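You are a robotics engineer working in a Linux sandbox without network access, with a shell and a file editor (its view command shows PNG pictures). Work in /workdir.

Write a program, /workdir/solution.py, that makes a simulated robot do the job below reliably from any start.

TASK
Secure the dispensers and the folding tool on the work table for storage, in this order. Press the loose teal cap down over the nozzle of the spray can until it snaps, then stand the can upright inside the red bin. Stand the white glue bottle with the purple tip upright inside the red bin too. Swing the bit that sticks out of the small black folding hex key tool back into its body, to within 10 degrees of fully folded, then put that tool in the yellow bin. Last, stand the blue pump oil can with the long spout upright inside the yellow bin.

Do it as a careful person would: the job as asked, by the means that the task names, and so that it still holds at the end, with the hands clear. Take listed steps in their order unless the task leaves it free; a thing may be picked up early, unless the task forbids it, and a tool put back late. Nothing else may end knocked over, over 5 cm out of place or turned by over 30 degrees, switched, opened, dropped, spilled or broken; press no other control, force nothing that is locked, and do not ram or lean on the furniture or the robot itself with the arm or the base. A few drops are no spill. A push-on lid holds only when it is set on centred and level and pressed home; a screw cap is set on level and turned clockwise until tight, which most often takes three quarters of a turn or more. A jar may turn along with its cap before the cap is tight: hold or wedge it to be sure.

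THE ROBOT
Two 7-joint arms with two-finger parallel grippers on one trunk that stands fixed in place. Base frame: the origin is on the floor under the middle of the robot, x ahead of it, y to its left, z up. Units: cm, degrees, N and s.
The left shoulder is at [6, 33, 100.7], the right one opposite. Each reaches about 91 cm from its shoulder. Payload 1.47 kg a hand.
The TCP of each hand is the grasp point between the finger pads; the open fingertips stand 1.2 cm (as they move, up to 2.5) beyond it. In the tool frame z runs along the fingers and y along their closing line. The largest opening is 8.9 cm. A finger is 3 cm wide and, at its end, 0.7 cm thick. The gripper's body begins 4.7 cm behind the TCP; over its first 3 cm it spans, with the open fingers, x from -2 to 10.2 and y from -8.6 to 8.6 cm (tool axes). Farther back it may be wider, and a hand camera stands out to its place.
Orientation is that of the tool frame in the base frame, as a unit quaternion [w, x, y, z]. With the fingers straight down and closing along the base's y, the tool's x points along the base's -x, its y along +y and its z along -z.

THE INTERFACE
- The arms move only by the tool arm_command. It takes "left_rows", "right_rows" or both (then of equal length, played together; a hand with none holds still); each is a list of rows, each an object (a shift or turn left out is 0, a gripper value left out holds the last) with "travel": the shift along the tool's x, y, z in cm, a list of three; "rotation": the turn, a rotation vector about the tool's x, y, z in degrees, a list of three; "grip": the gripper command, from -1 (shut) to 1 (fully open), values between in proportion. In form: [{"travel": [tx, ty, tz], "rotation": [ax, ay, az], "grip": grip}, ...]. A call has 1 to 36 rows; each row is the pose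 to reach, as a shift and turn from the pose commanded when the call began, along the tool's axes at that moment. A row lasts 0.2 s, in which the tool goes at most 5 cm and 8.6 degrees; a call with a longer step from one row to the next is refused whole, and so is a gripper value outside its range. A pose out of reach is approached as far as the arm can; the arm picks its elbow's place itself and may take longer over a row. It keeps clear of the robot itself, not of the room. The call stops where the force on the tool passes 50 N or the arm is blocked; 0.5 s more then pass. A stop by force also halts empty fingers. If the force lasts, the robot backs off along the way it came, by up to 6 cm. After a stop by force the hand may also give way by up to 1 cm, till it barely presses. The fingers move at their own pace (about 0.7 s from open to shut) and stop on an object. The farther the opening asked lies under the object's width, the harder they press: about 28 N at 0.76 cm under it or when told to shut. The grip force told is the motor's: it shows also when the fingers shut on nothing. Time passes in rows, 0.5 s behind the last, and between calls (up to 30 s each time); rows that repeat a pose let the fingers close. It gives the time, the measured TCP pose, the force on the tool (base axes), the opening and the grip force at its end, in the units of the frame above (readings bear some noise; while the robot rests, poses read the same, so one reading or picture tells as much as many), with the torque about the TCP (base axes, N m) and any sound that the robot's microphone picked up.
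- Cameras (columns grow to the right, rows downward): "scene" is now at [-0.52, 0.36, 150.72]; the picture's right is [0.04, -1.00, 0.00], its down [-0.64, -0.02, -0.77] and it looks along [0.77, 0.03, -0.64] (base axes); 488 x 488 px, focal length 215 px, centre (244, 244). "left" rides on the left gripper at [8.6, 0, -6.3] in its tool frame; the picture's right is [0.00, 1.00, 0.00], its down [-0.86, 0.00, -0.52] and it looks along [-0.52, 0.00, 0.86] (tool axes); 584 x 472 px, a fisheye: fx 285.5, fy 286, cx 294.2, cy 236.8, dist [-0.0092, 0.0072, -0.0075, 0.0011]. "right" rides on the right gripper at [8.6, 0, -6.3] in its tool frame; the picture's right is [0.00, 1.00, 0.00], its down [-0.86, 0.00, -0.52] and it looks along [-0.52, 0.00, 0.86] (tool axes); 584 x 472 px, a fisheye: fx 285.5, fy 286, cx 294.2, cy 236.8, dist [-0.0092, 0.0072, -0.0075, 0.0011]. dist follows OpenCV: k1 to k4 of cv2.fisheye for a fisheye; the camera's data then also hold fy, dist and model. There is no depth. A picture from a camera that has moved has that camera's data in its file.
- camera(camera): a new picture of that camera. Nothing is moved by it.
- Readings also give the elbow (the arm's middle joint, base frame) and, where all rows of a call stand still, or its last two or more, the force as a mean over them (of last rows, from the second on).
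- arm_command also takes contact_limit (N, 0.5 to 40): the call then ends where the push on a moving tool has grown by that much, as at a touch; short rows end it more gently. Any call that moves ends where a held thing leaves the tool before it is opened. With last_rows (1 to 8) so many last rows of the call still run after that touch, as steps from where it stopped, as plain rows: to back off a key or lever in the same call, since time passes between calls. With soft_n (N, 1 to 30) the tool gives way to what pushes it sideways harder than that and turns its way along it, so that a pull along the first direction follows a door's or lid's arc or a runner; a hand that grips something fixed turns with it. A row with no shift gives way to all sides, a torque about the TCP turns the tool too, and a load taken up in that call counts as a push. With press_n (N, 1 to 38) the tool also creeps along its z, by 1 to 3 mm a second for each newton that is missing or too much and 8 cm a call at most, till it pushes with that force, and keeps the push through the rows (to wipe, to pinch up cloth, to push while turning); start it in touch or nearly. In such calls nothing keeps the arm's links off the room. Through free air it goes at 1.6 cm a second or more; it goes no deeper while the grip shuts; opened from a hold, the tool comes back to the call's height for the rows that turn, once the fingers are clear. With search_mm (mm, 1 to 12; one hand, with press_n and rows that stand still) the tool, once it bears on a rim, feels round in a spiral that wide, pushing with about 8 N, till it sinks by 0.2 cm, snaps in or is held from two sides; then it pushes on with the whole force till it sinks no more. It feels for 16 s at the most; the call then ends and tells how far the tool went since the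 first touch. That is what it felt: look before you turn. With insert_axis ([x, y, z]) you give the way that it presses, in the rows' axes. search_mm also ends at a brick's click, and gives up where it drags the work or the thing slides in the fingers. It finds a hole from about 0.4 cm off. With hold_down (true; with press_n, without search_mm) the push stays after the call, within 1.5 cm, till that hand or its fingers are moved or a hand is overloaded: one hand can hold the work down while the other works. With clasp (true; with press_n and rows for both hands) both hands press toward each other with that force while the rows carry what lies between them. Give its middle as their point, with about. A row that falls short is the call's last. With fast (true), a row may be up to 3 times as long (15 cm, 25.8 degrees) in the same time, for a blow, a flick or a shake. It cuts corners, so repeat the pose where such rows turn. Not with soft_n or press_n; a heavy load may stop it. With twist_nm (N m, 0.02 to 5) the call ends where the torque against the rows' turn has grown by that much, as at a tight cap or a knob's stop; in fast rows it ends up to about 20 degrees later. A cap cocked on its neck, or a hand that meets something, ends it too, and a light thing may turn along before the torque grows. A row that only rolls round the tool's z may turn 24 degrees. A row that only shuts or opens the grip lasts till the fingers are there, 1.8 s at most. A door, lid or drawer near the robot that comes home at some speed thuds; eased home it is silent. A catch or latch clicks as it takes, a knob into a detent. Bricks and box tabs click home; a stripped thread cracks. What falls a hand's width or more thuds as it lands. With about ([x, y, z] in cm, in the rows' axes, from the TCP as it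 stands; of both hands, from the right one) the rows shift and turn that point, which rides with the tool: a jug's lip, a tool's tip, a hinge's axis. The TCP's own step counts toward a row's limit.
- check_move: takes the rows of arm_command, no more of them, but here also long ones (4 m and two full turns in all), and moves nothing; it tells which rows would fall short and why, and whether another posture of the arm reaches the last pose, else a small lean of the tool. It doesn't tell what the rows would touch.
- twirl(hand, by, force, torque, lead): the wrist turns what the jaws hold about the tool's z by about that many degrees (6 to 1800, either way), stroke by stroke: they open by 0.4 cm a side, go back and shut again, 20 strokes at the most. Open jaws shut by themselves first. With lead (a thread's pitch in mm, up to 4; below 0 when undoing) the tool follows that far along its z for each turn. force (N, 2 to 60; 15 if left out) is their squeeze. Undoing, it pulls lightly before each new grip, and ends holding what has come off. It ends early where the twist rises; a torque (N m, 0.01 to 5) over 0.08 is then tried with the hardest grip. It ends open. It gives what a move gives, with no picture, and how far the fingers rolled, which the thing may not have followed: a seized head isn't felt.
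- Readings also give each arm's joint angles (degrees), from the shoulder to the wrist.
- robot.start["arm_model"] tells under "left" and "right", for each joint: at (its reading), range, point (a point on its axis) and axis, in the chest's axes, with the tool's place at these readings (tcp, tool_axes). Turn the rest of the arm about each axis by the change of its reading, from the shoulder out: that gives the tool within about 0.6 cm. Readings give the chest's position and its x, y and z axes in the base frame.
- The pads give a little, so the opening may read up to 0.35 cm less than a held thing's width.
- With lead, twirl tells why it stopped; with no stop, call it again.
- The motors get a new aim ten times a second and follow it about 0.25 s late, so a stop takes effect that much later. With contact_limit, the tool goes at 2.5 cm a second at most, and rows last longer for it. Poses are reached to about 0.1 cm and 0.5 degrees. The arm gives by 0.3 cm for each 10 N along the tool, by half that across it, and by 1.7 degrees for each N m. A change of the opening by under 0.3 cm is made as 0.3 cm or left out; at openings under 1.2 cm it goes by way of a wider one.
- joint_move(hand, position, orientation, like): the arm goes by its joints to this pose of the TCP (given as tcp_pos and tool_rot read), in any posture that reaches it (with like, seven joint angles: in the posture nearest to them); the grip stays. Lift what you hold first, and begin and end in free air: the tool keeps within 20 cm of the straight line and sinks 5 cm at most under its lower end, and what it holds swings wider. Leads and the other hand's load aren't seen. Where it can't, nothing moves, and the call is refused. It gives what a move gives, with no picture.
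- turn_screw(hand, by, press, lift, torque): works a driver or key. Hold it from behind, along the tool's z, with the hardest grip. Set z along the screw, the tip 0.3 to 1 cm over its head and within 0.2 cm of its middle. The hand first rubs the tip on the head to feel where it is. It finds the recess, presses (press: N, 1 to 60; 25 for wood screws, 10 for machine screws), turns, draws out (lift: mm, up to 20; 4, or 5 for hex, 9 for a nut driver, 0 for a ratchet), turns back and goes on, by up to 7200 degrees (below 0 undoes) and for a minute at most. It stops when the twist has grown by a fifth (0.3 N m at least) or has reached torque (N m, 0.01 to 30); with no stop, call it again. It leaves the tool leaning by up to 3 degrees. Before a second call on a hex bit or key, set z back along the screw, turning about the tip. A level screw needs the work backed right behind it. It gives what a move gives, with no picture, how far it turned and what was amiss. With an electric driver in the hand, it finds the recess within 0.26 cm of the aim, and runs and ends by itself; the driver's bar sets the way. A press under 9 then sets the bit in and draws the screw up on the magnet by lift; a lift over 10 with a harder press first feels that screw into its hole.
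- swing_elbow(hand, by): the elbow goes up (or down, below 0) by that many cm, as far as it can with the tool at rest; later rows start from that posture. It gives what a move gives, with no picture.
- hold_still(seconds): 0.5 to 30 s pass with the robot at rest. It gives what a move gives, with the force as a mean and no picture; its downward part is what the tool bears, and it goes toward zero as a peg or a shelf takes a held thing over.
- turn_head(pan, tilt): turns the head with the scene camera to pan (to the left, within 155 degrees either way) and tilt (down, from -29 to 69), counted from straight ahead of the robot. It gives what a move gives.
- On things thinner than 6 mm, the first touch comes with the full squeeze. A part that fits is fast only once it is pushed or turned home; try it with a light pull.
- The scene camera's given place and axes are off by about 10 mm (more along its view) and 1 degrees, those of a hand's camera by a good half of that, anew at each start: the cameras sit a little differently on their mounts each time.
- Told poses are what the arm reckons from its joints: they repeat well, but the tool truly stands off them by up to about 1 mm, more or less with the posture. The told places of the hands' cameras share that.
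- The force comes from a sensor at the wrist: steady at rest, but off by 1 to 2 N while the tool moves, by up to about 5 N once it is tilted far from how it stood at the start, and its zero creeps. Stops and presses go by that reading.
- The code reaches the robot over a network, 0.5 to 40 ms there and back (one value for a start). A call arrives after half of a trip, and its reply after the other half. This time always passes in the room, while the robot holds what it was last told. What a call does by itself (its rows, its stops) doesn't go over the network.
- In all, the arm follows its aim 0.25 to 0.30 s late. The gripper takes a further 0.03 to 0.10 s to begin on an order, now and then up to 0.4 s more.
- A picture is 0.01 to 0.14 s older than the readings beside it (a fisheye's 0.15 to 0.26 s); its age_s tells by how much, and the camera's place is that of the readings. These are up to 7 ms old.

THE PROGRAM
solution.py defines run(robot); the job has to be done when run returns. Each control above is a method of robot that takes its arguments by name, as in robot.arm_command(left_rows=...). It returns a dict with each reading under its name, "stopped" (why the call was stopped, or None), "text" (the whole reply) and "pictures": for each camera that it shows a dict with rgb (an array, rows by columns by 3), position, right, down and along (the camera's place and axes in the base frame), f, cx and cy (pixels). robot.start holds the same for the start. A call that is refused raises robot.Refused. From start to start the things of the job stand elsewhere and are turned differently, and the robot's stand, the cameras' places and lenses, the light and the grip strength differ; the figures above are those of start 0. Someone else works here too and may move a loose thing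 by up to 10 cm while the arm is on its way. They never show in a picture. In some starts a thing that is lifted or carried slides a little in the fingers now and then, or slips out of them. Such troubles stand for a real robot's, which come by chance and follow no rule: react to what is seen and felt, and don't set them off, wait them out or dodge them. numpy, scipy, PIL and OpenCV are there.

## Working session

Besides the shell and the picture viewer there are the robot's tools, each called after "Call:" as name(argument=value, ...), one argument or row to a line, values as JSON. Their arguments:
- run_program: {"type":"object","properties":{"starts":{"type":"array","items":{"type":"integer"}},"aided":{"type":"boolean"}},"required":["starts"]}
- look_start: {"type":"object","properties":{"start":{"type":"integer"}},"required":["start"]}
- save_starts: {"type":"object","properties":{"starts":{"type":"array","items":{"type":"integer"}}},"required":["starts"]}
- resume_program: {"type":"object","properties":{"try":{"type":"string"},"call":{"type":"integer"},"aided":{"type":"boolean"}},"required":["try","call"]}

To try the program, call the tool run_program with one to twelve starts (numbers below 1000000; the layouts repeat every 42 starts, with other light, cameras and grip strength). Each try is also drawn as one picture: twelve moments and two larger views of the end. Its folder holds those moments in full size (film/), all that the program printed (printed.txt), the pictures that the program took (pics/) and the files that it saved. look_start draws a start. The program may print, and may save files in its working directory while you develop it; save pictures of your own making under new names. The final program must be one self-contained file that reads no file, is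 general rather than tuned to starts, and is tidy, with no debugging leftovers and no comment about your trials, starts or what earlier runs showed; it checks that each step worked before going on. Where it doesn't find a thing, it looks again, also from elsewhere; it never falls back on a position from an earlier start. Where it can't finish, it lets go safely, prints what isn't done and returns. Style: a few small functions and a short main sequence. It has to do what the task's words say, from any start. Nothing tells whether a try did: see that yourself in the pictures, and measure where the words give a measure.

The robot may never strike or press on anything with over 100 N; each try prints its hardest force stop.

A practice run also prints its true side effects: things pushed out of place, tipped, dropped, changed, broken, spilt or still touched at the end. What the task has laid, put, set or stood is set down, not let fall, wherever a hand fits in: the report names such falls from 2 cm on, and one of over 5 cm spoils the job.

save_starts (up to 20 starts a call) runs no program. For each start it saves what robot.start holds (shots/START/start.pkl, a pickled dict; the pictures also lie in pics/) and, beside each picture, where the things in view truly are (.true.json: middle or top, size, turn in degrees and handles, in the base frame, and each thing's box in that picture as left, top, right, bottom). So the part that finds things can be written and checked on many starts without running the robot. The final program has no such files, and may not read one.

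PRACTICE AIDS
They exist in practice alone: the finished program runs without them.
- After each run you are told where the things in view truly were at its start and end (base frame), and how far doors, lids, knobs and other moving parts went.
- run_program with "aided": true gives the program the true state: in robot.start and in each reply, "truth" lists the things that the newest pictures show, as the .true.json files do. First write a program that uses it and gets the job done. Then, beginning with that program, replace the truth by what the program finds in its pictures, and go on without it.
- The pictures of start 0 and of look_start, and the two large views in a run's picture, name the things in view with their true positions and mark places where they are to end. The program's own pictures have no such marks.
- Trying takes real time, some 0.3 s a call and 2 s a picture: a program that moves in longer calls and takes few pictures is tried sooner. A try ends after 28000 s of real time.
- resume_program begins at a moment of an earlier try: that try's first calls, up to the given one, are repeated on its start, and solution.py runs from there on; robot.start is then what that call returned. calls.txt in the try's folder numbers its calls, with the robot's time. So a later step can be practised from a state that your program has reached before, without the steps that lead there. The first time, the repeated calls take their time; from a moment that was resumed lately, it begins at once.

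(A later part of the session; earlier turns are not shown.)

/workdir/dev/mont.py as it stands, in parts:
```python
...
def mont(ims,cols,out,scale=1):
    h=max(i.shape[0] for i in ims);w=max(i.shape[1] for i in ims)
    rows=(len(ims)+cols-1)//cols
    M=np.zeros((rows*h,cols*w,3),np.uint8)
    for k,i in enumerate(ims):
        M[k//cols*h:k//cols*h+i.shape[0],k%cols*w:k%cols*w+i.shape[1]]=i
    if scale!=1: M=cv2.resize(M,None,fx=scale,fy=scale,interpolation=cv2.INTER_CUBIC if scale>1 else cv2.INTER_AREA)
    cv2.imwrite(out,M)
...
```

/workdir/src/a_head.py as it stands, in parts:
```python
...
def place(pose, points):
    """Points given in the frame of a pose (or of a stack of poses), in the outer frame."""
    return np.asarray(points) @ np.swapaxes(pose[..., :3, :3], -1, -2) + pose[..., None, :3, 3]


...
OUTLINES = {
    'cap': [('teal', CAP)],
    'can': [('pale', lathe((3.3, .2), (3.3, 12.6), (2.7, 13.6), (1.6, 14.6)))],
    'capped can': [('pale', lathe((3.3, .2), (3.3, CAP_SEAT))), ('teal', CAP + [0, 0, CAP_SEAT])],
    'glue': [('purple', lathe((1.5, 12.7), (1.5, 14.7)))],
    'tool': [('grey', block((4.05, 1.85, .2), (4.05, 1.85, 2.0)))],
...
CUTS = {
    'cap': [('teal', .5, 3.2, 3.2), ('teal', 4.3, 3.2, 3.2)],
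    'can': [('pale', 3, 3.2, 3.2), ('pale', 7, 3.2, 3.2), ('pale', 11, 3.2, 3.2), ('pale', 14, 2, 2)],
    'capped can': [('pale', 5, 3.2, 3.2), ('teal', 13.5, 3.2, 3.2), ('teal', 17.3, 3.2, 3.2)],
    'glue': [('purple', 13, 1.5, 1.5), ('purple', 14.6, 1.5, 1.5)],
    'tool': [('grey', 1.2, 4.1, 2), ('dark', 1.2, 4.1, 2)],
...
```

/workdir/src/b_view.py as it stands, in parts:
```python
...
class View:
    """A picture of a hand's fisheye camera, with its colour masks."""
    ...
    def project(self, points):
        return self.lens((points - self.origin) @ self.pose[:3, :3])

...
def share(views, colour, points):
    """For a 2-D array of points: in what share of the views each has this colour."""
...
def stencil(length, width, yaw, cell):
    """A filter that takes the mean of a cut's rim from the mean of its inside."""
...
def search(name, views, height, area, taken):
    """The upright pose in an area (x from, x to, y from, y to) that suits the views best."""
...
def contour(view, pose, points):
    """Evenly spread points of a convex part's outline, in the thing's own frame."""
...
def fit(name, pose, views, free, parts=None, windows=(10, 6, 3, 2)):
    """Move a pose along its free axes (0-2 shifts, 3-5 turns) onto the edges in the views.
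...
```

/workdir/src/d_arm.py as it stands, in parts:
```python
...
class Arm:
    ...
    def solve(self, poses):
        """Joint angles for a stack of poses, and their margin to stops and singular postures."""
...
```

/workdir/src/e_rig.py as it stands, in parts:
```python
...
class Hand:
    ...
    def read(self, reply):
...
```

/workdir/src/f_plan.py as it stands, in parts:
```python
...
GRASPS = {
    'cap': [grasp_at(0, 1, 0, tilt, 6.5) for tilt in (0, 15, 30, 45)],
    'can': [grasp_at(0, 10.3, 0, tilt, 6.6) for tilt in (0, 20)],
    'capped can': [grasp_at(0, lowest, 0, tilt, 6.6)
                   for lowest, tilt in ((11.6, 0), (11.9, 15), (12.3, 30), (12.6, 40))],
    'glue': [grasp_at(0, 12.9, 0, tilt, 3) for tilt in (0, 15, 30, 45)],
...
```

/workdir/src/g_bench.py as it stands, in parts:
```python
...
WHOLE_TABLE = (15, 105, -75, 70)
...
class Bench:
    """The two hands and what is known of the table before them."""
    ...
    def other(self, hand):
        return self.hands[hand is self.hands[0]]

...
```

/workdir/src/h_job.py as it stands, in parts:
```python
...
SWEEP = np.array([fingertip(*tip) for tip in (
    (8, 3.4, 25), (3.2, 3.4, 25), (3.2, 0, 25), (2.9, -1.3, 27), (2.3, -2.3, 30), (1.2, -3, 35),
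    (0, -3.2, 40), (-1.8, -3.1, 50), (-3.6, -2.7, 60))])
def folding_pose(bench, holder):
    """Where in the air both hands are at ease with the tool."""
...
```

```bash
cd /workdir; cat runs/017_start1/log.txt; echo ------; cat runs/017_start9/log.txt; ls runs
```

```text
[34 40s]   see red bin n10 q 0.70 [ 55.56 -14.44  71.6 ] face 0.97/0.00 yaw 8 tilt 0  err [ 0.06 -0.14] -0.2 ttilt 0
[34 40s]   see yellow bin n10 q 0.80 [55.53 39.36 71.6 ] face 0.95/0.04 yaw 33 tilt 0  err [-0.07  0.06] 0.2 ttilt 0
[34 40s]   see oil can n10 q 0.72 [ 52.53 -52.5   71.6 ] face 0.85/0.14 yaw 90 tilt 1  err [ 0.08 -0.2 ] 1.5 ttilt 0
[34 40s]   see glue n10 q 0.94 [ 49.92 -35.57  71.6 ]   err [-0.08 -0.07] ttilt 0
[34 40s]   see cap n10 q 0.85 [52.02 18.03 71.6 ]   err [0.02 0.03] ttilt 0
[34 40s]   see can n10 q 0.73 [52.26  4.45 71.6 ]   err [-0.04 -0.05] ttilt 0
[34 40s]   see tool n10 q 0.59 [65.31 11.56 71.6 ] face 0.62/0.04 yaw 68 tilt 0  err [0.21 0.86] 1.4 ttilt 1
[34 40s] height 71.6 wall -82.0 free 309 [array([-0.3 ,  0.03, -0.18,  0.6 , -0.31,  1.09]), array([-0.19,  0.31, -0.39,  0.02, -0.25,  0.42])]
[41 49s]   see can n2 q 0.55 [52.26  4.51 71.6 ]  moved 0.1 err [-0.04  0.01] ttilt 0
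[47 54s]   see cap n2 q 0.90 [51.94 18.04 71.6 ]  moved 0.1 err [-0.06  0.04] ttilt 0
[47 54s] plan cap home=True left grasp [0] gap 2.5 (1s)
[52 63s]   see cap n1 q 0.45 [51.91 18.08 71.6 ]  moved 0.1 err [-0.09  0.08] ttilt 0
[55 68s]   hold cap l w 6.26 F [-0.1 -0.1  0.7] z 0.08
[56 69s]   hold cap l w 6.26 F [ 0.   0.1 -0.1] z 2.98
[56 69s] pick l [51.9  18.09 77.55] w 6.26 F [ 0.   0.1 -0.1] q [  17   20    1  126    0   34 -122] (0s)
[57 75s]   hold cap l w 6.26 F [0.2 0.2 0.1] z 19.57
[57 75s] carry l [52.17  4.55 94.14] w 6.26 F [0.2 0.2 0.1] q [  22   15   11  103   -3   62 -146] (0s)
[59 76s]   see can n1 q 0.65 [52.64  4.6  71.6 ]  moved 0.4 err [0.34 0.1 ] ttilt 0
[62 81s]   hold cap l w 6.54 F [-0.4  0.1  1.1] z 13.18
[64 84s] set_down True l [52.19  4.44 98.58] w 7.49 F [0.1 0.1 0.1] q [  24   14    9   97   -3   70 -146] (0s)
[70 91s]   see capped can n2 q 0.71 [52.22  4.56 71.6 ]  moved 0.1 err [-0.08  0.06] ttilt 0
[75 98s]   see capped can n1 q 0.78 [52.34  4.47 71.6 ]  moved 0.1 err [ 0.04 -0.03] ttilt 0
[78 104s]   !! arm_command stopped in row 22 (left hand): the force on the tool changed by as much as was asked; the commanded pose now lies on the row's line, as far along as t snap
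stopped in row 22 (left hand): the force on the tool changed by as much as was asked; the commanded pose now lies on the row's line, as far along as the tool got
[79 106s] press_cap True (0s)
[86 116s]   see red bin n2 q 0.71 [ 55.52 -14.52  71.6 ] face 0.88/0.00 yaw 8 tilt 0 moved 0.1 err [ 0.02 -0.22] 0.0 ttilt 0
[93 123s]   see capped can n2 q 0.70 [52.21  4.58 71.6 ]  moved 0.2 err [-0.09  0.08] ttilt 0
[93 123s] plan capped can home=True right grasp [0] gap 3.0 (1s)
[99 134s]   see capped can n1 q 0.64 [52.58  4.39 71.6 ]  moved 0.4 err [ 0.28 -0.11] ttilt 0
[102 139s]   hold capped can r w 6.61 F [ 0.1 -0.2  0.5] z 0.03
[103 140s]   hold capped can r w 6.61 F [ 0.3 -0.1 -3. ] z 3.02
[103 140s] pick r [52.59  4.42 88.17] w 6.61 F [ 0.3 -0.1 -3. ] q [  36   29    4   92   -2   59 -140] (0s)
[104 145s]   hold capped can r w 6.61 F [-0.1 -0.4 -3.3] z 14.85
[104 145s] carry r [ 61.64 -13.73 100.  ] w 6.61 F [-0.1 -0.4 -3.3] q [  23   23   -4   82    2   76 -140] (0s)
[106 146s]   see red bin n1 q 0.70 [ 55.76 -14.57  71.6 ] face 0.64/0.00 yaw 8 tilt 0 moved 0.2 err [ 0.26 -0.27] 0.1 ttilt 0
[109 155s]   hold capped can r w 6.61 F [-0.3  0.  -2.4] z 0.46
[111 158s] set_down True r [ 61.75 -13.69  98.62] w 7.63 F [ 0.2 -0.5 -0.6] q [  22   23   -4   83    2   74 -140] (0s)
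[117 166s]   see capped can n2 q 0.65 [ 61.32 -13.74  72.  ]  moved 0.3 err [ 0.02 -0.24] ttilt 0
[123 171s]   see red bin n2 q 0.70 [ 55.51 -14.52  71.6 ] face 0.86/0.00 yaw 8 tilt 0 moved 0.0 err [ 0.01 -0.22] 0.2 ttilt 0
[129 177s]   see glue n2 q 0.89 [ 49.95 -35.54  71.6 ]  moved 0.0 err [-0.05 -0.04] ttilt 0
[129 177s] plan glue home=True right grasp [0] gap 3.0 (0s)
[134 183s]   see glue n1 q 0.66 [ 49.96 -36.11  71.6 ]  moved 0.6 err [-0.04 -0.61] ttilt 0
[137 188s]   hold glue r w 2.9 F [ 0.3 -0.2  0.3] z -0.04
[138 190s]   hold glue r w 2.9 F [ 0.  -0.5 -2.6] z 3.07
[138 190s] pick r [ 49.92 -36.18  90.04] w 2.9 F [ 0.  -0.5 -2.6] q [ -3  -1  -2 130   0  51 -74] (0s)
[140 202s]   hold glue r w 2.9 F [-0.4 -0.2 -2.4] z 14.91
[140 202s] carry r [ 53.55 -12.75 101.88] w 2.9 F [-0.4 -0.2 -2.4] q [  12    8   12  100   -1   73 -150] (0s)
[142 203s]   see red bin n1 q 0.70 [ 55.77 -14.56  71.6 ] face 0.83/0.00 yaw 8 tilt 0 moved 0.3 err [ 0.27 -0.26] 0.1 ttilt 0
[145 212s]   hold glue r w 2.9 F [ 0.1 -0.7 -2.4] z 0.37
[147 216s] set_down True r [ 53.47 -12.8   98.61] w 3.95 F [ 0.1 -0.2  0.1] q [  12    8   12  104   -2   68 -148] (0s)
[153 223s]   see glue n2 q 0.83 [ 52.61 -12.98  72.  ]  moved 0.9 err [-0.09 -0.28] ttilt 0
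[160 230s]   see yellow bin n2 q 0.69 [55.55 39.31 71.6 ] face 0.83/0.01 yaw 33 tilt 0 moved 0.1 err [-0.05  0.01] 0.1 ttilt 0
[166 235s]   see tool n2 q 0.66 [64.92 10.49 71.6 ] face 1.12/0.03 yaw 64 tilt 0 moved 1.1 err [-0.18 -0.21] -2.9 ttilt 1
[166 235s] plan tool home=True left grasp [1] gap 3.0 (7s)
[171 249s]   see tool n1 q 0.40 [64.81  9.99 71.6 ] face 1.46/0.09 yaw 69 tilt 0 moved 0.5 err [-0.29 -0.71] 2.1 ttilt 1
[174 254s]   hold tool l w 4.13 F [-0.1  0.2  0.1] z 0.09
[175 256s]   !! arm_command stopped in row 3 (left hand): the held thing left the tool; the commanded pose is now the measured one 
[175 256s]   hold tool l w 0.0 F [-0.2  0.2 -0.2] z 3.0
[177 260s] pick raised Lost('the tool is not in the fingers')
[183 266s]   see yellow bin n2 q 0.68 [55.52 39.32 71.6 ] face 0.84/0.01 yaw 33 tilt 0 moved 0.0 err [-0.08  0.02] 0.1 ttilt 0
[189 272s]   see tool n2 q 0.65 [64.92 10.76 71.6 ] face 1.42/0.08 yaw 69 tilt 0 moved 0.7 err [-0.28 -0.04] -1.2 ttilt 1
[189 272s] plan tool home=True left grasp [1] gap 3.0 (6s)
[194 286s]   see tool n1 q 0.51 [65.04 10.2  71.6 ] face 1.62/0.11 yaw 69 tilt 0 moved 0.6 err [-0.16 -0.6 ] -0.6 ttilt 1
[197 291s]   hold tool l w 4.09 F [0.3 0.4 0. ] z 0.02
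[198 292s]   hold tool l w 4.09 F [ 0.1  0.3 -1.8] z 3.01
[198 292s] pick l [65.28 10.93 77.61] w 4.09 F [ 0.1  0.3 -1.8] q [ 25  45  -2  84 -11  52  99] (0s)
[200 296s]   !! refused joint_move it found no way there; nothing moved
[200 296s] fold raised Refused('it found no way there; nothing moved')
[200 296s] real 528
------
[34 40s]   see red bin n10 q 0.24 [54.28 -6.06 71.61] face 0.74/0.00 yaw 179 tilt 0  err [-3.72  3.94] 89.5 ttilt 0
[34 40s]   see yellow bin n10 q 0.93 [56.25 45.22 71.61] face 0.94/0.73 yaw -90 tilt 0  err [0.05 0.02] 0.1 ttilt 0
[34 40s]   see oil can n10 q 0.70 [ 59.25 -50.04  71.61] face 0.80/0.18 yaw 72 tilt 1  err [0.11 0.02] 1.4 ttilt 0
[34 40s]   see glue n10 q 0.88 [ 59.82 -26.8   71.61]   err [0.12 0.1 ] ttilt 0
[34 40s]   see cap n10 q 0.69 [52.08 23.02 71.61]   err [0.08 0.02] ttilt 0
[34 40s]   see can n10 q 0.70 [51.49 12.74 71.61]   err [0.09 0.04] ttilt 0
[34 40s]   see tool n10 q 0.57 [65.73 17.01 71.61] face 0.56/0.03 yaw -99 tilt 0  err [ 0.03 -0.39] 3.8 ttilt 1
[34 40s] height 71.61 wall -73.0 free 246 [array([-0.05,  0.48,  0.44,  0.18,  0.05, -0.43]), array([ 0.21, -0.12, -0.03,  0.12, -0.24, -0.24])]
[41 50s]   see can n2 q 0.64 [51.45 12.69 71.61]  moved 0.1 err [ 0.05 -0.01] ttilt 0
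[47 56s]   see cap n2 q 0.90 [52.05 23.05 71.61]  moved 0.0 err [0.05 0.05] ttilt 0
[47 56s] plan cap home=True left grasp [1] gap 2.1 (0s)
[52 65s]   see cap n1 q 0.56 [52.09 23.08 71.61]  moved 0.0 err [0.09 0.08] ttilt 0
[55 71s]   hold cap l w 6.25 F [0.2 0.  0.8] z -0.02
[56 72s]   hold cap l w 6.25 F [ 0.1 -0.1  0. ] z 2.94
[56 72s] pick l [52.07 23.1  77.85] w 6.25 F [ 0.1 -0.1  0. ] q [   8   24   -1  118   15   49 -143] (0s)
[57 80s]   hold cap l w 6.25 F [0.1 0.1 0. ] z 19.51
[57 80s] carry l [51.46 12.61 94.42] w 6.25 F [0.1 0.1 0. ] q [ 16  -1   5 126  13  44 -47] (0s)
[59 81s]   see can n1 q 0.54 [51.44 12.81 71.61]  moved 0.1 err [0.04 0.11] ttilt 0
[62 87s]   hold cap l w 6.55 F [-0.4  0.4  0.8] z 13.05
[64 90s] set_down True l [51.37 12.75 98.59] w 7.49 F [ 0.  -0.1 -0.1] q [ 15  -4   5 122  13  51 -47] (0s)
[70 96s]   see capped can n2 q 0.75 [51.45 12.61 71.61]  moved 0.1 err [0.05 0.01] ttilt 0
[75 102s]   see capped can n1 q 0.77 [51.56 12.54 71.61]  moved 0.1 err [ 0.16 -0.06] ttilt 0
[78 109s]   !! arm_command stopped in row 22 (left hand): the force on the tool changed by as much as was asked; the commanded pose now lies on the row's line, as far along as t snap
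stopped in row 22 (left hand): the force on the tool changed by as much as was asked; the commanded pose now lies on the row's line, as far along as the tool got
[79 110s] press_cap True (0s)
[86 120s]   see red bin n2 q 0.31 [53.78 -6.06 71.61] face 0.91/0.00 yaw -179 tilt 0 moved 0.5 err [-4.22  3.94] 91.1 ttilt 0
[93 128s]   see capped can n2 q 0.74 [51.44 12.64 71.61]  moved 0.2 err [0.04 0.04] ttilt 0
[93 128s] plan capped can home=True left grasp [0] gap 3.0 (1s)
[98 137s]   see capped can n1 q 0.69 [51.64 12.67 71.61]  moved 0.2 err [0.24 0.07] ttilt 0
[101 142s]   hold capped can l w 6.61 F [0.  0.4 0.3] z -0.04
[102 144s]   hold capped can l w 6.61 F [-0.1  0.  -3. ] z 2.99
[102 144s] pick l [51.67 12.67 88.15] w 6.61 F [-0.1  0.  -3. ] q [  29   11   -6  118    2   51 -147] (0s)
[103 149s]   hold capped can l w 6.61 F [-0.1  0.1 -3. ] z 14.93
[103 149s] carry l [ 47.63  -6.14 100.09] w 6.61 F [-0.1  0.1 -3. ] q [  42   19    2   87    0   74 -136] (0s)
[105 150s]   see red bin n1 q 0.04 [53.91 -5.21 71.61] face 0.00/0.00 yaw -161 tilt 0 moved 0.9 err [-4.09  4.79] 109.0 ttilt 0
[107 153s]   hold capped can l w 6.61 F [ 0.  -0.2 -2. ] z 12.44
[108 154s] set_down False l [ 47.62  -6.14 101.59] w 6.61 F [ 0.2  0.  -3.1] q [  41   19    2   85   -1   76 -135] (0s)
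[109 158s]   hold capped can l w 6.61 F [-0.3  0.1 -2.6] z 14.97
[109 158s] carry l [ 47.53  -6.24 100.13] w 6.61 F [-0.3  0.1 -2.6] q [  41   19    3   87    0   74 -135] (0s)
[111 159s]   see red bin n1 q 0.04 [53.98 -5.32 71.61] face 0.00/0.00 yaw -161 tilt 0 moved 0.8 err [-4.02  4.68] 109.4 ttilt 0
[113 162s]   hold capped can l w 6.61 F [-0.3  0.1 -2.1] z 12.46
[114 164s] set_down False l [ 47.66  -6.17 101.56] w 6.61 F [-0.2  0.  -3.1] q [  41   19    3   85   -1   76 -135] (0s)
[115 167s]   hold capped can l w 6.61 F [ 0.1  0.  -3. ] z 14.89
[115 167s] carry l [ 47.53  -6.18 100.05] w 6.61 F [ 0.1  0.  -3. ] q [  40   19    4   87   -1   74 -134] (0s)
[117 168s]   see red bin n1 q 0.04 [53.92 -5.24 71.61] face 0.00/0.00 yaw -160 tilt 0 moved 0.8 err [-4.08  4.76] 109.8 ttilt 0
[119 171s]   hold capped can l w 6.61 F [-0.4  0.3 -2. ] z 12.45
[120 173s] set_down False l [ 47.59  -6.18 101.6 ] w 6.61 F [ 0.1  0.1 -3.2] q [  40   19    4   85   -1   76 -135] (0s)
[121 177s]   hold capped can l w 6.61 F [-0.2  0.  -3.3] z 14.87
[121 177s] carry l [ 47.6   -6.15 100.03] w 6.61 F [-0.2  0.  -3.3] q [  40   19    5   87   -2   74 -135] (0s)
[123 178s]   see red bin n1 q 0.03 [53.88 -5.24 71.61] face 0.00/0.00 yaw -158 tilt 0 moved 0.8 err [-4.12  4.76] 111.9 ttilt 0
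[125 181s]   hold capped can l w 6.61 F [-0.3  0.1 -1.8] z 12.44
[126 182s] set_down False l [ 47.55  -6.16 101.57] w 6.61 F [-0.2 -0.1 -3.2] q [  39   18    5   86   -2   76 -134] (0s)
[126 182s] real 327
002_start1
004_start13
005_start13
006_start13
007_start25
008_start21
009_start0
009_start17
009_start26
009_start27
009_start30
009_start8
010_start1
011_start1
012_start1
013_start24
014_start9
015_start1
016_start1
016_start29
017_start1
017_start9
```

```bash
cd /workdir; ls runs/017_start9/pics | head -40; cat dev/mont.py; python dev/mont.py /tmp/m.png 4 0.7 $(ls runs/017_start9/pics/*_right.png | head -8) $(ls runs/017_start9/pics/*_left.png | sed -n 2,5p)
```

```text
000_left.json
000_left.png
000_right.json
000_right.png
000_scene.json
000_scene.png
007_left.json
007_left.png
011_left.json
011_left.png
014_left.json
014_left.png
018_left.json
018_left.png
021_left.json
021_left.png
026_right.json
026_right.png
030_right.json
030_right.png
033_right.json
033_right.png
037_right.json
037_right.png
040_right.json
040_right.png
045_left.json
045_left.png
049_left.json
049_left.png
052_left.json
052_left.png
056_left.json
056_left.png
062_left.json
062_left.png
072_left.json
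072_left.png
082_left.json
082_left.png
import sys,cv2,numpy as np
def mont(ims,cols,out,scale=1):
    h=max(i.shape[0] for i in ims);w=max(i.shape[1] for i in ims)
    rows=(len(ims)+cols-1)//cols
    M=np.zeros((rows*h,cols*w,3),np.uint8)
    for k,i in enumerate(ims):
        M[k//cols*h:k//cols*h+i.shape[0],k%cols*w:k%cols*w+i.shape[1]]=i
    if scale!=1: M=cv2.resize(M,None,fx=scale,fy=scale,interpolation=cv2.INTER_CUBIC if scale>1 else cv2.INTER_AREA)
    cv2.imwrite(out,M)
if __name__=='__main__':
    out=sys.argv[1];cols=int(sys.argv[2]);sc=float(sys.argv[3])
    mont([cv2.imread(f) for f in sys.argv[4:]],cols,out,sc)
```

View /tmp/m.png

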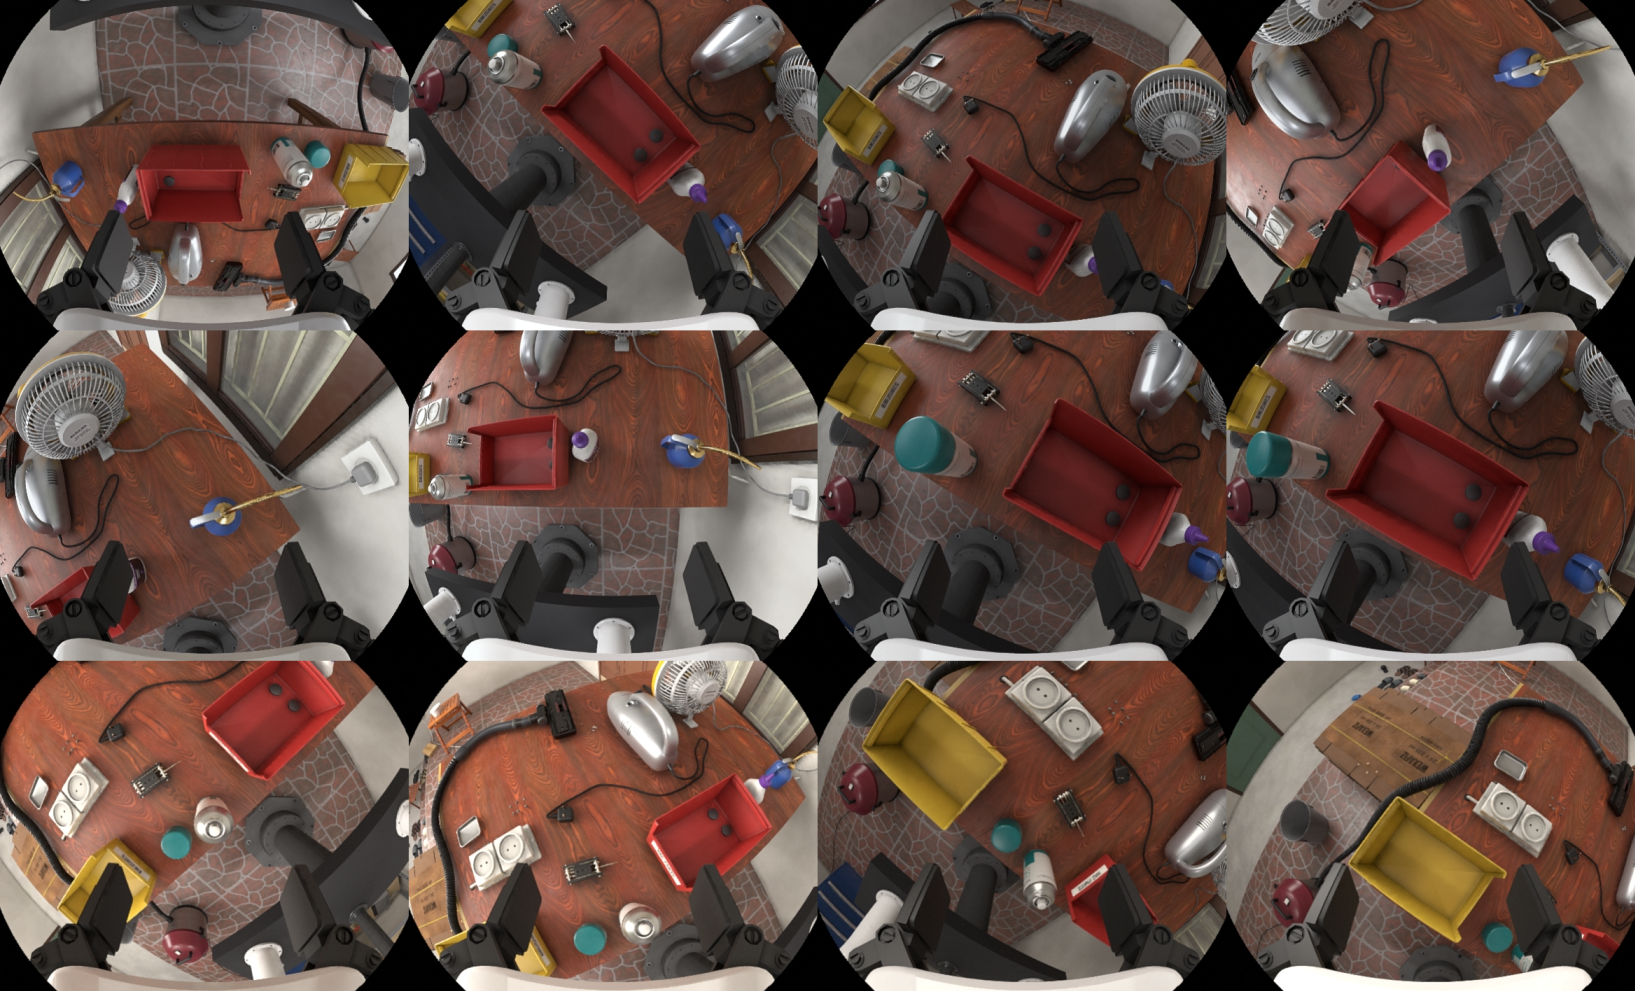

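```bash
cd /workdir; ls shots/9 shots/9/pics 2>/dev/null; python dev/mont.py /tmp/m.png 8 0.35 $(for s in $(seq 0 31); do ls shots/$s/pics/*right.png 2>/dev/null | head -1 ; done); cat dev/load.py dev/x.py
```

```text
shots/9:
pics
start.pkl

shots/9/pics:
000_left.json
000_left.png
000_left.true.json
000_right.json
000_right.png
000_right.true.json
000_scene.json
000_scene.png
000_scene.true.json
exec(open('/workdir/dev/x.py').read())
from mont import mont
def survey(s):
    S,AT=pickle.load(open(f'/workdir/runs/009_start{s}/S.pkl','rb')); T=truthpose(AT)
    V=[]
    for h in ('left','right'):
        vs=[View(x,np.zeros(6),8.9) for x in S if x['hand']==h]
        calibrate(vs); V+=vs
    return V,T
def rectify(v,P,xr,zr,res=.05):
    x,z=np.meshgrid(np.arange(*xr,res),np.arange(*zr,res)[::-1])
    pts=place(P,np.dstack([x,0*x,z]))
    im=(sample(v.rgb,v.project(pts))[...,::-1]*255).astype(np.uint8).copy()
    for k in range(int(xr[0]),int(xr[1])+1):
        if k%2==0: cv2.line(im,(int((k-xr[0])/res),0),(int((k-xr[0])/res),6 if k else 20),(255,255,255))
    for k in range(int(zr[0]),int(zr[1])+1):
        if k%2==0: cv2.line(im,(0,int((zr[1]-k)/res)),(6 if k else 20,int((zr[1]-k)/res)),(255,255,255))
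    return im
# experiment harness: loads the source pieces
import glob,pickle,sys,time
for _f in sorted(glob.glob('/workdir/src/*.py')): exec(compile(open(_f).read(),_f,'exec'))
np.set_printoptions(precision=2,suppress=True,linewidth=150)
sys.path.insert(0,'/workdir/dev')
def truthpose(AT):
    T={}
    for t in AT:
        if 'centre' not in t or 'yaw' not in t: continue
        c=t['centre']; P=shift(c[0],c[1],t['foot_top_z'][0])@turn(z=t['yaw']); n=t['name']
        if n=='parts bin': T['yellow bin' if c[1]>20 else 'red bin']=P@turn(z=-90)
        if n=='lid': T['cap']=P
        if n=='contact cleaner can': T['can']=P
        if n=='glue bottle': T['glue']=P
        if n=='oil can': T['oil can']=P@shift(2.9)
        if n=='folding hex key tool': T['tool']=P@turn(z=90)
    return T
def say(h,tag=''):
    r=h.reply; print(tag,h.side,h.pose[:3,3],'F',h.force,'w',h.opening,'gf',r[h.side+'_grip_force'],'q',np.round(r[h.side+'_joint angles']),r['stopped'],[l for l in r['text'].split('\n') if 'ound' in l or 'lick' in l])
def at(p,R):
    return shift(*p)@R
def boot(robot):
    L,R=Hand(robot,'left'),Hand(robot,'right'); AT=list(robot.start.get('truth',[]))
    for h,sg in ((L,1),(R,-1)):
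        h.glide(shift(z=max(0,112-h.pose[2,3]))@h.pose)
        h.swing(shift(45,sg*33,112)@pointing(0,15))
        h.rest(); AT+=robot.camera(camera=h.side).get('truth',[])+h.reply.get('truth',[])
    h.rest(); AT+=h.reply.get('truth',[])
    return L,R,truthpose(AT)
def tell(h,*names):
    h.look(); h.rest()
    for t in h.reply.get('truth',[]):
        if any(n in t['name'] for n in names): print('   T',t['name'],t.get('centre'),t.get('yaw'),t.get('tilt'),t.get('foot_top_z'),{k:v for k,v in t.items() if k not in('name','centre','yaw','tilt','foot_top_z','box','size','handles')})
def say(h,tag=''):
    r=h.reply; print(tag,h.side[0],h.pose[:3,3],'F',h.force,'w',h.opening,'gf',r[h.side+'_grip_force'],(r['stopped'] or '')[:60].replace('stopped in ',''),[l for l in r['text'].split('\n') if 'heard' in l] or '')
```

View /tmp/m.png

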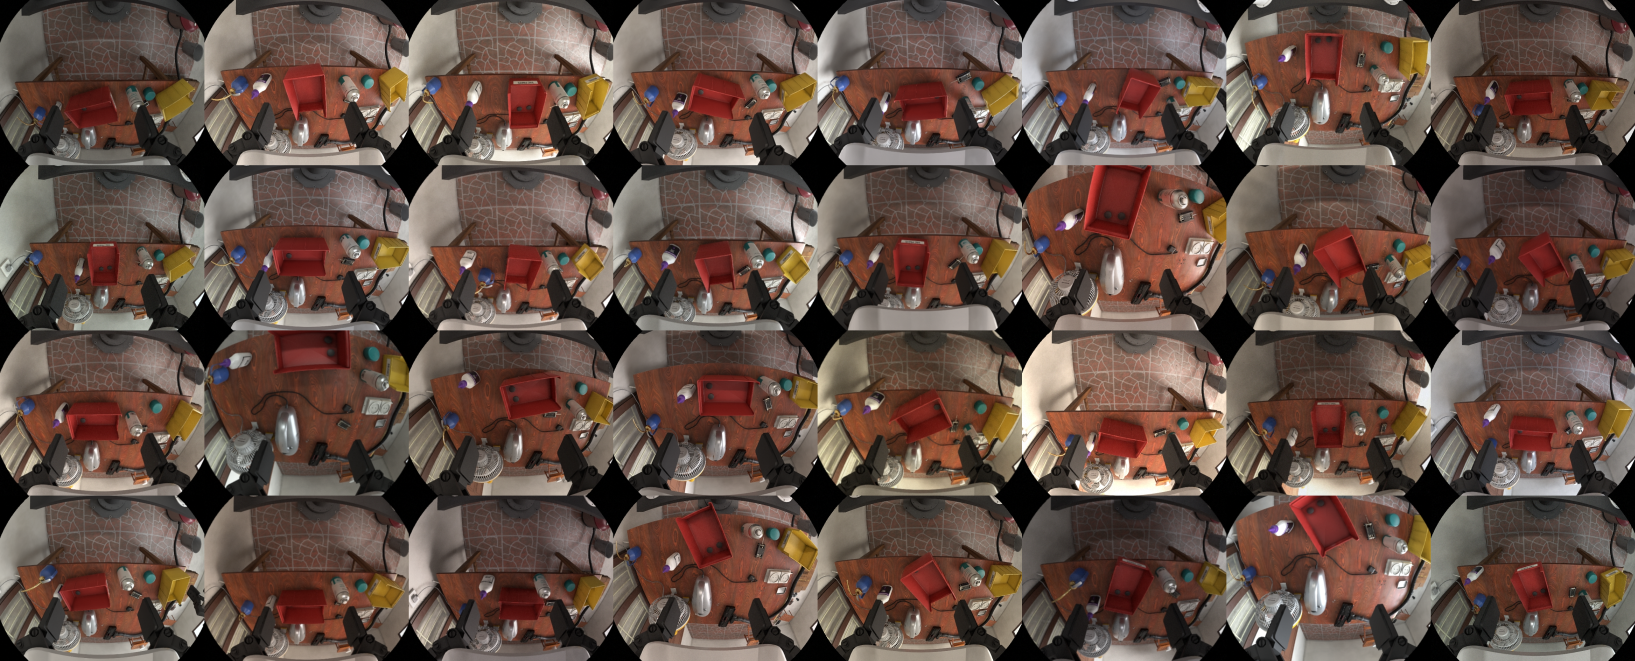

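```bash
cd /workdir; cat >> dev/load.py <<'E'
def rec(run):
    REC,VIEWS=pickle.load(open(f'/workdir/runs/{run}/rec.pkl','rb')); cache={}
    def views(r): 
        for c in r['calls']:
            if c not in cache: cache[c]=View(*VIEWS[c])
        return [cache[c] for c in r['calls']]
    return REC,views
def u8(x):
    x=np.clip(x,0,1)*255
    return (x[...,::-1] if x.ndim==3 else np.dstack([x]*3)).astype(np.uint8).copy()
E
cat > /tmp/t.py <<'E'
exec(open('/workdir/dev/load.py').read())
REC,views=rec('017_start9'); r=REC[0]; V=views(r)
ims=[]
for v in V[:2]+V[5:7]: ims+= [u8(v.masks['red']),u8(v.masks['wood'])]
x, y = np.mgrid[15:105:.2, -75:70:.2]
for z in (1,11.5): ims.append(cv2.resize(u8(share(V,'red',np.dstack([x,y,0*x+71.6+z]))[::-1,::-1]),(584,362)))
mont(ims,4,'/tmp/m.png',.65)
print(search('red bin',V,71.6,WHOLE_TABLE,[]), r['true'])
print(fit('red bin',r['true'],V,(0,1,5)))
E
python /tmp/t.py
```

```text
[[ 1.   0.   0.  56.6]
 [ 0.   1.   0.  -5.4]
 [ 0.   0.   1.  71.6]
 [ 0.   0.   0.   1. ]] [[ -0.   -1.    0.   58. ]
 [  1.   -0.    0.  -10. ]
 [  0.    0.    1.   71.5]
 [  0.    0.    0.    1. ]]
(array([[  0.  ,  -1.  ,   0.  ,  58.03],
       [  1.  ,   0.  ,   0.  , -10.01],
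       [  0.  ,   0.  ,   1.  ,  71.5 ],
       [  0.  ,   0.  ,   0.  ,   1.  ]]), np.float64(0.8461538461538461))
```

View /tmp/m.png

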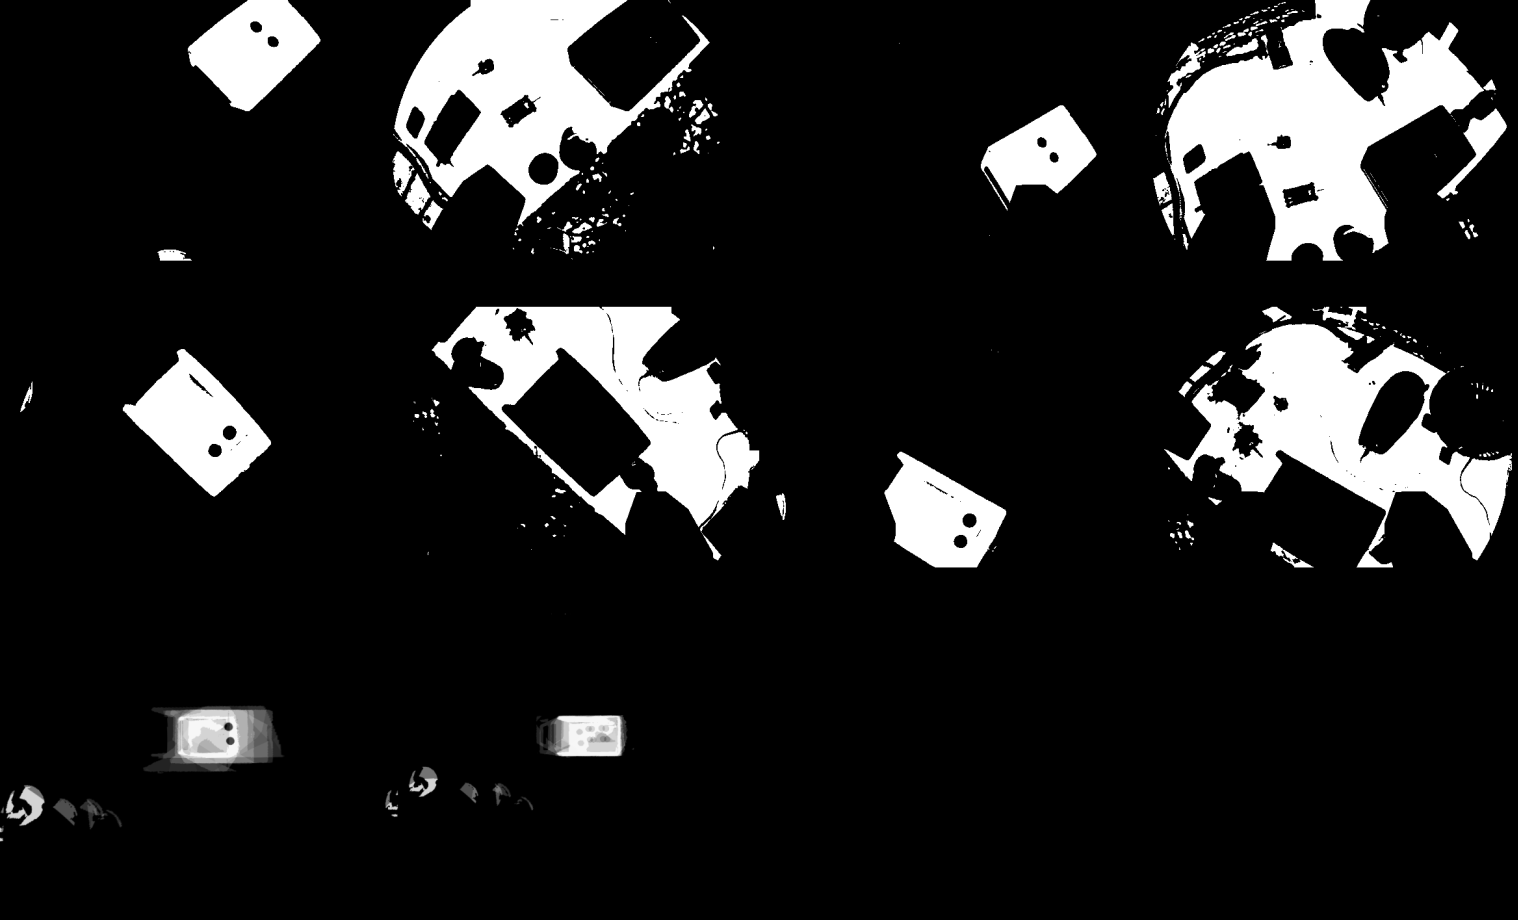

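```bash
cd /workdir; cat > /tmp/t.py <<'E'
exec(open('/workdir/dev/load.py').read())
REC,views=rec('017_start9'); r=REC[0]; V=views(r)
cell=.8; area=WHOLE_TABLE; name='red bin'; height=71.6
x, y = np.meshgrid(np.arange(*area[:2], cell), np.arange(*area[2:], cell), indexing='ij')
cuts = [(share(V, colour, np.dstack([x, y, 0 * x + height + z])), length, width) for colour, z, length, width in CUTS[name]]
for yaw in range(0,180,6):
    s=[cv2.filter2D(cut, -1, stencil(length, width, yaw, cell),borderType=cv2.BORDER_REPLICATE) for cut, length, width in cuts]
    m=np.mean(s,0); i,j=np.unravel_index(np.argmax(m),m.shape); print(yaw,x[i,j].round(1),y[i,j].round(1),m[i,j].round(2),s[0][i,j].round(2),s[1][i,j].round(2))
E
python /tmp/t.py
```

```text
0 56.6 -5.4 0.41 0.43 0.39
6 57.4 -4.6 0.4 0.43 0.38
12 57.4 -5.4 0.39 0.41 0.38
18 57.4 -8.6 0.4 0.41 0.38
24 57.4 -8.6 0.39 0.39 0.4
30 57.4 -7.8 0.39 0.37 0.41
36 56.6 -7.0 0.37 0.35 0.39
42 56.6 -7.0 0.34 0.33 0.36
48 56.6 -10.2 0.34 0.27 0.41
54 57.4 -11.0 0.35 0.27 0.43
60 58.2 -11.8 0.35 0.24 0.46
66 59.0 -11.8 0.35 0.23 0.46
72 59.0 -11.8 0.34 0.2 0.49
78 59.8 -11.8 0.35 0.19 0.5
84 58.2 -10.2 0.37 0.14 0.59
90 58.2 -10.2 0.39 0.14 0.64
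96 58.2 -10.2 0.36 0.12 0.6
102 59.8 -9.4 0.34 0.25 0.44
108 60.6 -8.6 0.35 0.32 0.38
114 60.6 -7.8 0.35 0.33 0.37
120 59.8 -5.4 0.34 0.33 0.36
126 59.0 -7.8 0.35 0.31 0.38
132 60.6 -5.4 0.35 0.34 0.35
138 60.6 -5.4 0.36 0.35 0.36
144 59.8 -5.4 0.38 0.37 0.38
150 59.0 -6.2 0.4 0.39 0.42
156 59.0 -6.2 0.4 0.4 0.41
162 59.0 -7.0 0.4 0.41 0.4
168 58.2 -5.4 0.4 0.42 0.38
174 57.4 -4.6 0.41 0.43 0.38
```

```bash
cd /workdir; tail -4 runs/017_start1/calls.txt | cut -c1-600; cat dev/t_fold.py; cat dev/t_tool.py; cat dev/alltruth.py
```

```text
196 289.7 s arm_command
197 291.1 s arm_command
198 292.2 s arm_command
199 295.6 s arm_command
exec(open('/workdir/dev/x.py').read())
st=pickle.load(open('shots/1/start.pkl','rb'))
print(st['arm_model']['left']['range'])
AL,AR=Arm(st,'left'),Arm(st,'right')
def pusher(u,w,rise,flip):
    return shift(*HINGE)@shift(u,0,w)@turn(y=rise-90)@turn(z=180*flip)@shift(z=-finger_reach(0))
SW=[(3.2,3.4,25),(3.2,0,25),(2.3,-2.3,30),(0,-3.2,40),(-3.6,-2.7,60),(-3.6,-1,60)]
from scipy.spatial import cKDTree
def clear(A,wa,B,wb):
    return cKDTree(place(A,hand_points(wa))).query(place(B,hand_points(wb)))[0].min()
for flip in (0,1):
    P=np.array([pusher(*s,flip) for s in SW]); print('flip',flip,'x_p',P[0][:3,0],'z_p',P[0][:3,2])
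    for hd in (0,180):
      for tilt in (-20,0,20,40):
        G=shift(.7,0,2.7)@pointing(hd,tilt)
        t0=time.time()
        Fs=[(p,a,b,c) for p in [(45,0,105),(52,0,105)] for a in range(-150,-29,20) for b in range(30,100,15) for c in range(0,360,30)]
        F=np.array([shift(*p)@pointing(a,b)@turn(z=c)@np.linalg.inv(G) for p,a,b,c in Fs])
        ql,ml=AL.solve(F@G); q0,m0=AR.solve(F@P[0]); q1,m1=AR.solve(F@P[-1])
        m=np.min([ml,m0,m1],0); k=np.argmax(m)
        print('  hd',hd,'tilt',tilt,'clear',np.round([clear(G,4.1,p,0) for p in P],1),Fs[k],round(m[k]),(m>10).sum(),np.round(ql[k]),np.round(q0[k]),np.round(q1[k]),round(time.time()-t0,1))
exec(open('/workdir/dev/alltruth.py').read())
things={'yellow bin':shift(50,0,0)}
for heading in (0,180):
  for gx in (0.5,-2,2.5):
    for tilt in (0,10,20,30,40,50):
        g=grasp_at(gx,.4,heading,tilt,4.1); skin=skin_of('tool',g,4.9); row=[]
        for xs in ((-7,-6,-5,-4),(4,5,6,7)):
          for dip in (0,12):
            P=[(x,y,yaw,d) for x in xs for y in (-2,-1,0,1,2) for yaw in range(0,181,10) for d in {dip,-dip}]
            poses=np.array([shift(50+x,y,.4+4.1*np.sin(np.radians(abs(d))))@turn(z=yaw)@turn(y=d) for x,y,yaw,d in P])
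            gaps=room(place(poses@g.pose,skin).astype(np.float32),things,-99); k=np.argmax(gaps); row.append(f'{gaps[k]:.2f} {P[k]}'.ljust(24))
        print(heading,gx,tilt,*row)
  break
# full layouts from saved starts, filled in from run reports where things were hidden
exec(open('/workdir/dev/x.py').read())
import json,re,os
def layout(s):
    AT=[]
    for f in glob.glob(f'/workdir/shots/{s}/pics/*.true.json'): AT+=json.load(open(f))['things']
    for f in glob.glob(f'/workdir/runs/009_start{s}/S.pkl'): AT+=pickle.load(open(f,'rb'))[1]
    T=truthpose(AT)
    if 'red bin' not in T:
        for t in AT:
            if t['name']=='parts bin' and 'top' in t and t['top'][1]<20: T['red bin']=shift(*t['top'][:2],71.5)@turn(z=t['yaw']-90)
    for k in T: T[k][2,3]=71.5
    return T
```

```bash
cd /workdir; cat > /tmp/t.py <<'E'
exec(open('/workdir/dev/x.py').read())
st=pickle.load(open('shots/1/start.pkl','rb'))
print(st['arm_model']['left']['range'])
class R: start=st
b=Bench(R); b.height=71.6
for h in b.hands:
  for gi,g in enumerate(GRASPS['tool']):
    h.load=('tool',g); F=folding_pose(b,h); o=b.other(h)
    q,m=h.arm.solve((F@g.pose)[None]); q2,m2=o.arm.solve(F@SWEEP[[0,-1]])
    print(h.side,gi,(F@g.pose)[:3,3],(F@g.pose)[:3,2],F[:3,0],q.round(),m.round(),q2.round().tolist(),m2.round())
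E
python /tmp/t.py
```

```text
[[-175.0, 175.0], [-116.0, 118.0], [-175.0, 175.0], [-3.0, 181.0], [-175.0, 175.0], [-95.0, 178.0], [-175.0, 175.0]]
left 0 [ 52.    0.  113.6] [-0.34 -0.94 -0.  ] [-0. -0.  1.] [[   9.   20.    0.   98.   85.  100. -118.]] [25.] [[29.0, 13.0, 0.0, 59.0, 16.0, 89.0, 142.0], [18.0, -18.0, 0.0, 127.0, 67.0, 48.0, 90.0]] [29. 33.]
left 1 [ 52.    0.  113.6] [-0.34 -0.94 -0.  ] [-0.06 -0.16  0.98] [[   9.   20.    0.   98.   85.  100. -118.]] [25.] [[25.0, -0.0, 0.0, 81.0, 25.0, 75.0, 134.0], [16.0, -18.0, 0.0, 133.0, 84.0, 50.0, 74.0]] [38. 26.]
left 2 [ 52.    0.  113.6] [-0.34 -0.94 -0.  ] [ 0.32 -0.48  0.81] [[  9.  20.   0.  98.  85. 100. -88.]] [25.] [[8.0, 14.0, 0.0, 71.0, 52.0, 92.0, 134.0], [11.0, -15.0, 0.0, 136.0, 96.0, 63.0, 90.0]] [38. 14.]
left 3 [ 45.    0.  113.6] [ 0. -1. -0.] [ 0.87 -0.5  -0.  ] [[ 14.  -8.   0. 132.  98.  78. -35.]] [12.] [[2.0, 42.0, 0.0, 65.0, 79.0, 121.0, 160.0], [4.0, -17.0, 0.0, 140.0, 92.0, 86.0, 146.0]] [12. 18.]
left 4 [ 52.    0.  113.6] [-0.34 -0.94 -0.  ] [ 0. -0.  1.] [[  9.  20.   0.  98.  85. 100.  62.]] [25.] [[29.0, 16.0, 0.0, 52.0, 16.0, 93.0, 143.0], [18.0, -18.0, 0.0, 126.0, 65.0, 49.0, 92.0]] [22. 34.]
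left 5 [ 45.    0.  113.6] [ 0.   -0.97 -0.26] [ 0.   -0.09  1.  ] [[ 17. -12.   0. 127.  83.  68.  68.]] [27.] [[27.0, 1.0, 0.0, 72.0, 27.0, 92.0, 121.0], [8.0, -16.0, 0.0, 124.0, 68.0, 75.0, 76.0]] [42. 36.]
left 6 [ 52.    0.  113.6] [ 0.   -0.97 -0.26] [-0.47  0.12  0.87] [[ 14.   1.   0. 114.  82.  71.  39.]] [28.] [[45.0, -12.0, 0.0, 96.0, -9.0, 61.0, 139.0], [20.0, -21.0, 0.0, 129.0, 68.0, 42.0, 61.0]] [33. 31.]
left 7 [ 45.    0.  113.6] [ 0.   -0.87 -0.5 ] [ 0. -0.  1.] [[ 21. -12.   0. 121.  65.  63.  83.]] [39.] [[30.0, 6.0, 0.0, 64.0, 22.0, 97.0, 125.0], [10.0, -16.0, 0.0, 122.0, 63.0, 74.0, 81.0]] [34. 38.]
right 0 [ 52.   -0.  113.6] [-0.34  0.94 -0.  ] [-0.  0.  1.] [[   9.   20.    0.   98.   85.  100. -118.]] [25.] [[29.0, 13.0, 0.0, 58.0, 16.0, 89.0, 142.0], [18.0, -18.0, 0.0, 127.0, 67.0, 48.0, 90.0]] [28. 33.]
right 1 [ 52.   -0.  113.6] [-0.34  0.94 -0.  ] [-0.06  0.16  0.98] [[   9.   20.    0.   98.   85.  100. -118.]] [25.] [[25.0, -0.0, 0.0, 81.0, 25.0, 75.0, 134.0], [16.0, -18.0, 0.0, 133.0, 84.0, 50.0, 74.0]] [38. 26.]
right 2 [ 52.    0.  113.6] [-0.34  0.94 -0.  ] [0.32 0.48 0.81] [[  9.  20.   0.  98.  85. 100. -88.]] [25.] [[8.0, 14.0, 0.0, 71.0, 52.0, 92.0, 134.0], [11.0, -15.0, 0.0, 136.0, 96.0, 63.0, 90.0]] [38. 14.]
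right 3 [ 45.   -0.  113.6] [ 0.  1. -0.] [0.87 0.5  0.  ] [[ 14.  -8.   0. 132.  98.  78. -35.]] [12.] [[2.0, 42.0, 0.0, 65.0, 79.0, 121.0, 160.0], [4.0, -16.0, 0.0, 140.0, 92.0, 86.0, 146.0]] [12. 18.]
right 4 [ 52.    0.  113.6] [-0.34  0.94 -0.  ] [-0.  0.  1.] [[  9.  20.   0.  98.  85. 100.  62.]] [25.] [[29.0, 16.0, 0.0, 52.0, 16.0, 93.0, 143.0], [18.0, -18.0, 0.0, 126.0, 65.0, 49.0, 92.0]] [22. 34.]
right 5 [ 45.   -0.  113.6] [ 0.    0.97 -0.26] [-0.    0.09  1.  ] [[ 17. -12.   0. 127.  83.  68.  68.]] [27.] [[27.0, 1.0, 0.0, 72.0, 27.0, 92.0, 121.0], [8.0, -16.0, 0.0, 124.0, 68.0, 75.0, 76.0]] [42. 36.]
right 6 [ 52.    0.  113.6] [ 0.    0.97 -0.26] [-0.47 -0.12  0.87] [[ 14.   1.   0. 114.  82.  71.  39.]] [28.] [[45.0, -12.0, 0.0, 96.0, -9.0, 61.0, 139.0], [20.0, -21.0, 0.0, 129.0, 68.0, 42.0, 61.0]] [33. 31.]
right 7 [ 45.   -0.  113.6] [ 0.    0.87 -0.5 ] [-0.  0.  1.] [[ 21. -13.   0. 121.  65.  63.  83.]] [39.] [[30.0, 6.0, 0.0, 64.0, 22.0, 97.0, 125.0], [10.0, -16.0, 0.0, 122.0, 63.0, 74.0, 81.0]] [34. 38.]
```

```bash
cd /workdir; cat > /tmp/t.py <<'E'
exec(open('/workdir/dev/load.py').read())
ims=[]
for run in ('017_start1','017_start9'):
    REC,views=rec(run)
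    for r in REC:
        if r['name']!='tool': continue
        V=views(r); V=V if len(V)<3 else [V[0],V[2],V[4]]
        for v in V:
            c=v.project(place(r['true'],[[0,0,1]]))[0]; k=5; h=int(285/np.linalg.norm(v.origin-r['true'][:3,3])*8); k=400/(2*h)
            M=np.array([[k,0,200-k*c[0]],[0,k,200-k*c[1]]])
            im=cv2.warpAffine(v.picture['rgb'][...,::-1].copy(),M,(400,400),flags=cv2.INTER_CUBIC)
            im=np.clip(im*1.4,0,255).astype(np.uint8)
            for P,col in ((r['true'],(0,255,0)),(r['pose'],(255,0,255))):
                px=v.project(place(P,contour(v,P,OUTLINES['tool'][0][1])))
                for p in px[::2]: cv2.circle(im,tuple(int(a) for a in M@[*p,1]),1,col,-1)
            ims.append(im)
mont(ims[:12],4,'/tmp/m.png')
print(r['truth']['tool'],r['truth'].get('bit'))
E
python /tmp/t.py
```

```text
{'name': 'folding hex key tool', 'centre': [65.7, 17.4, 72.6], 'size': [4.1, 8.2, 2.2], 'yaw': 167.0, 'tilt': 1, 'foot_top_z': [71.4, 73.8]} {'name': 'fold-out cross-head bit', 'centre': [64.3, 12.3, 72.5], 'moves': 'turns', 'axis': [-0.98, 0.22, 0.0], 'pivot': [64.8, 14.2, 72.6], 'now': 178.0, 'shut_open': [0.0, 180.0]}
```

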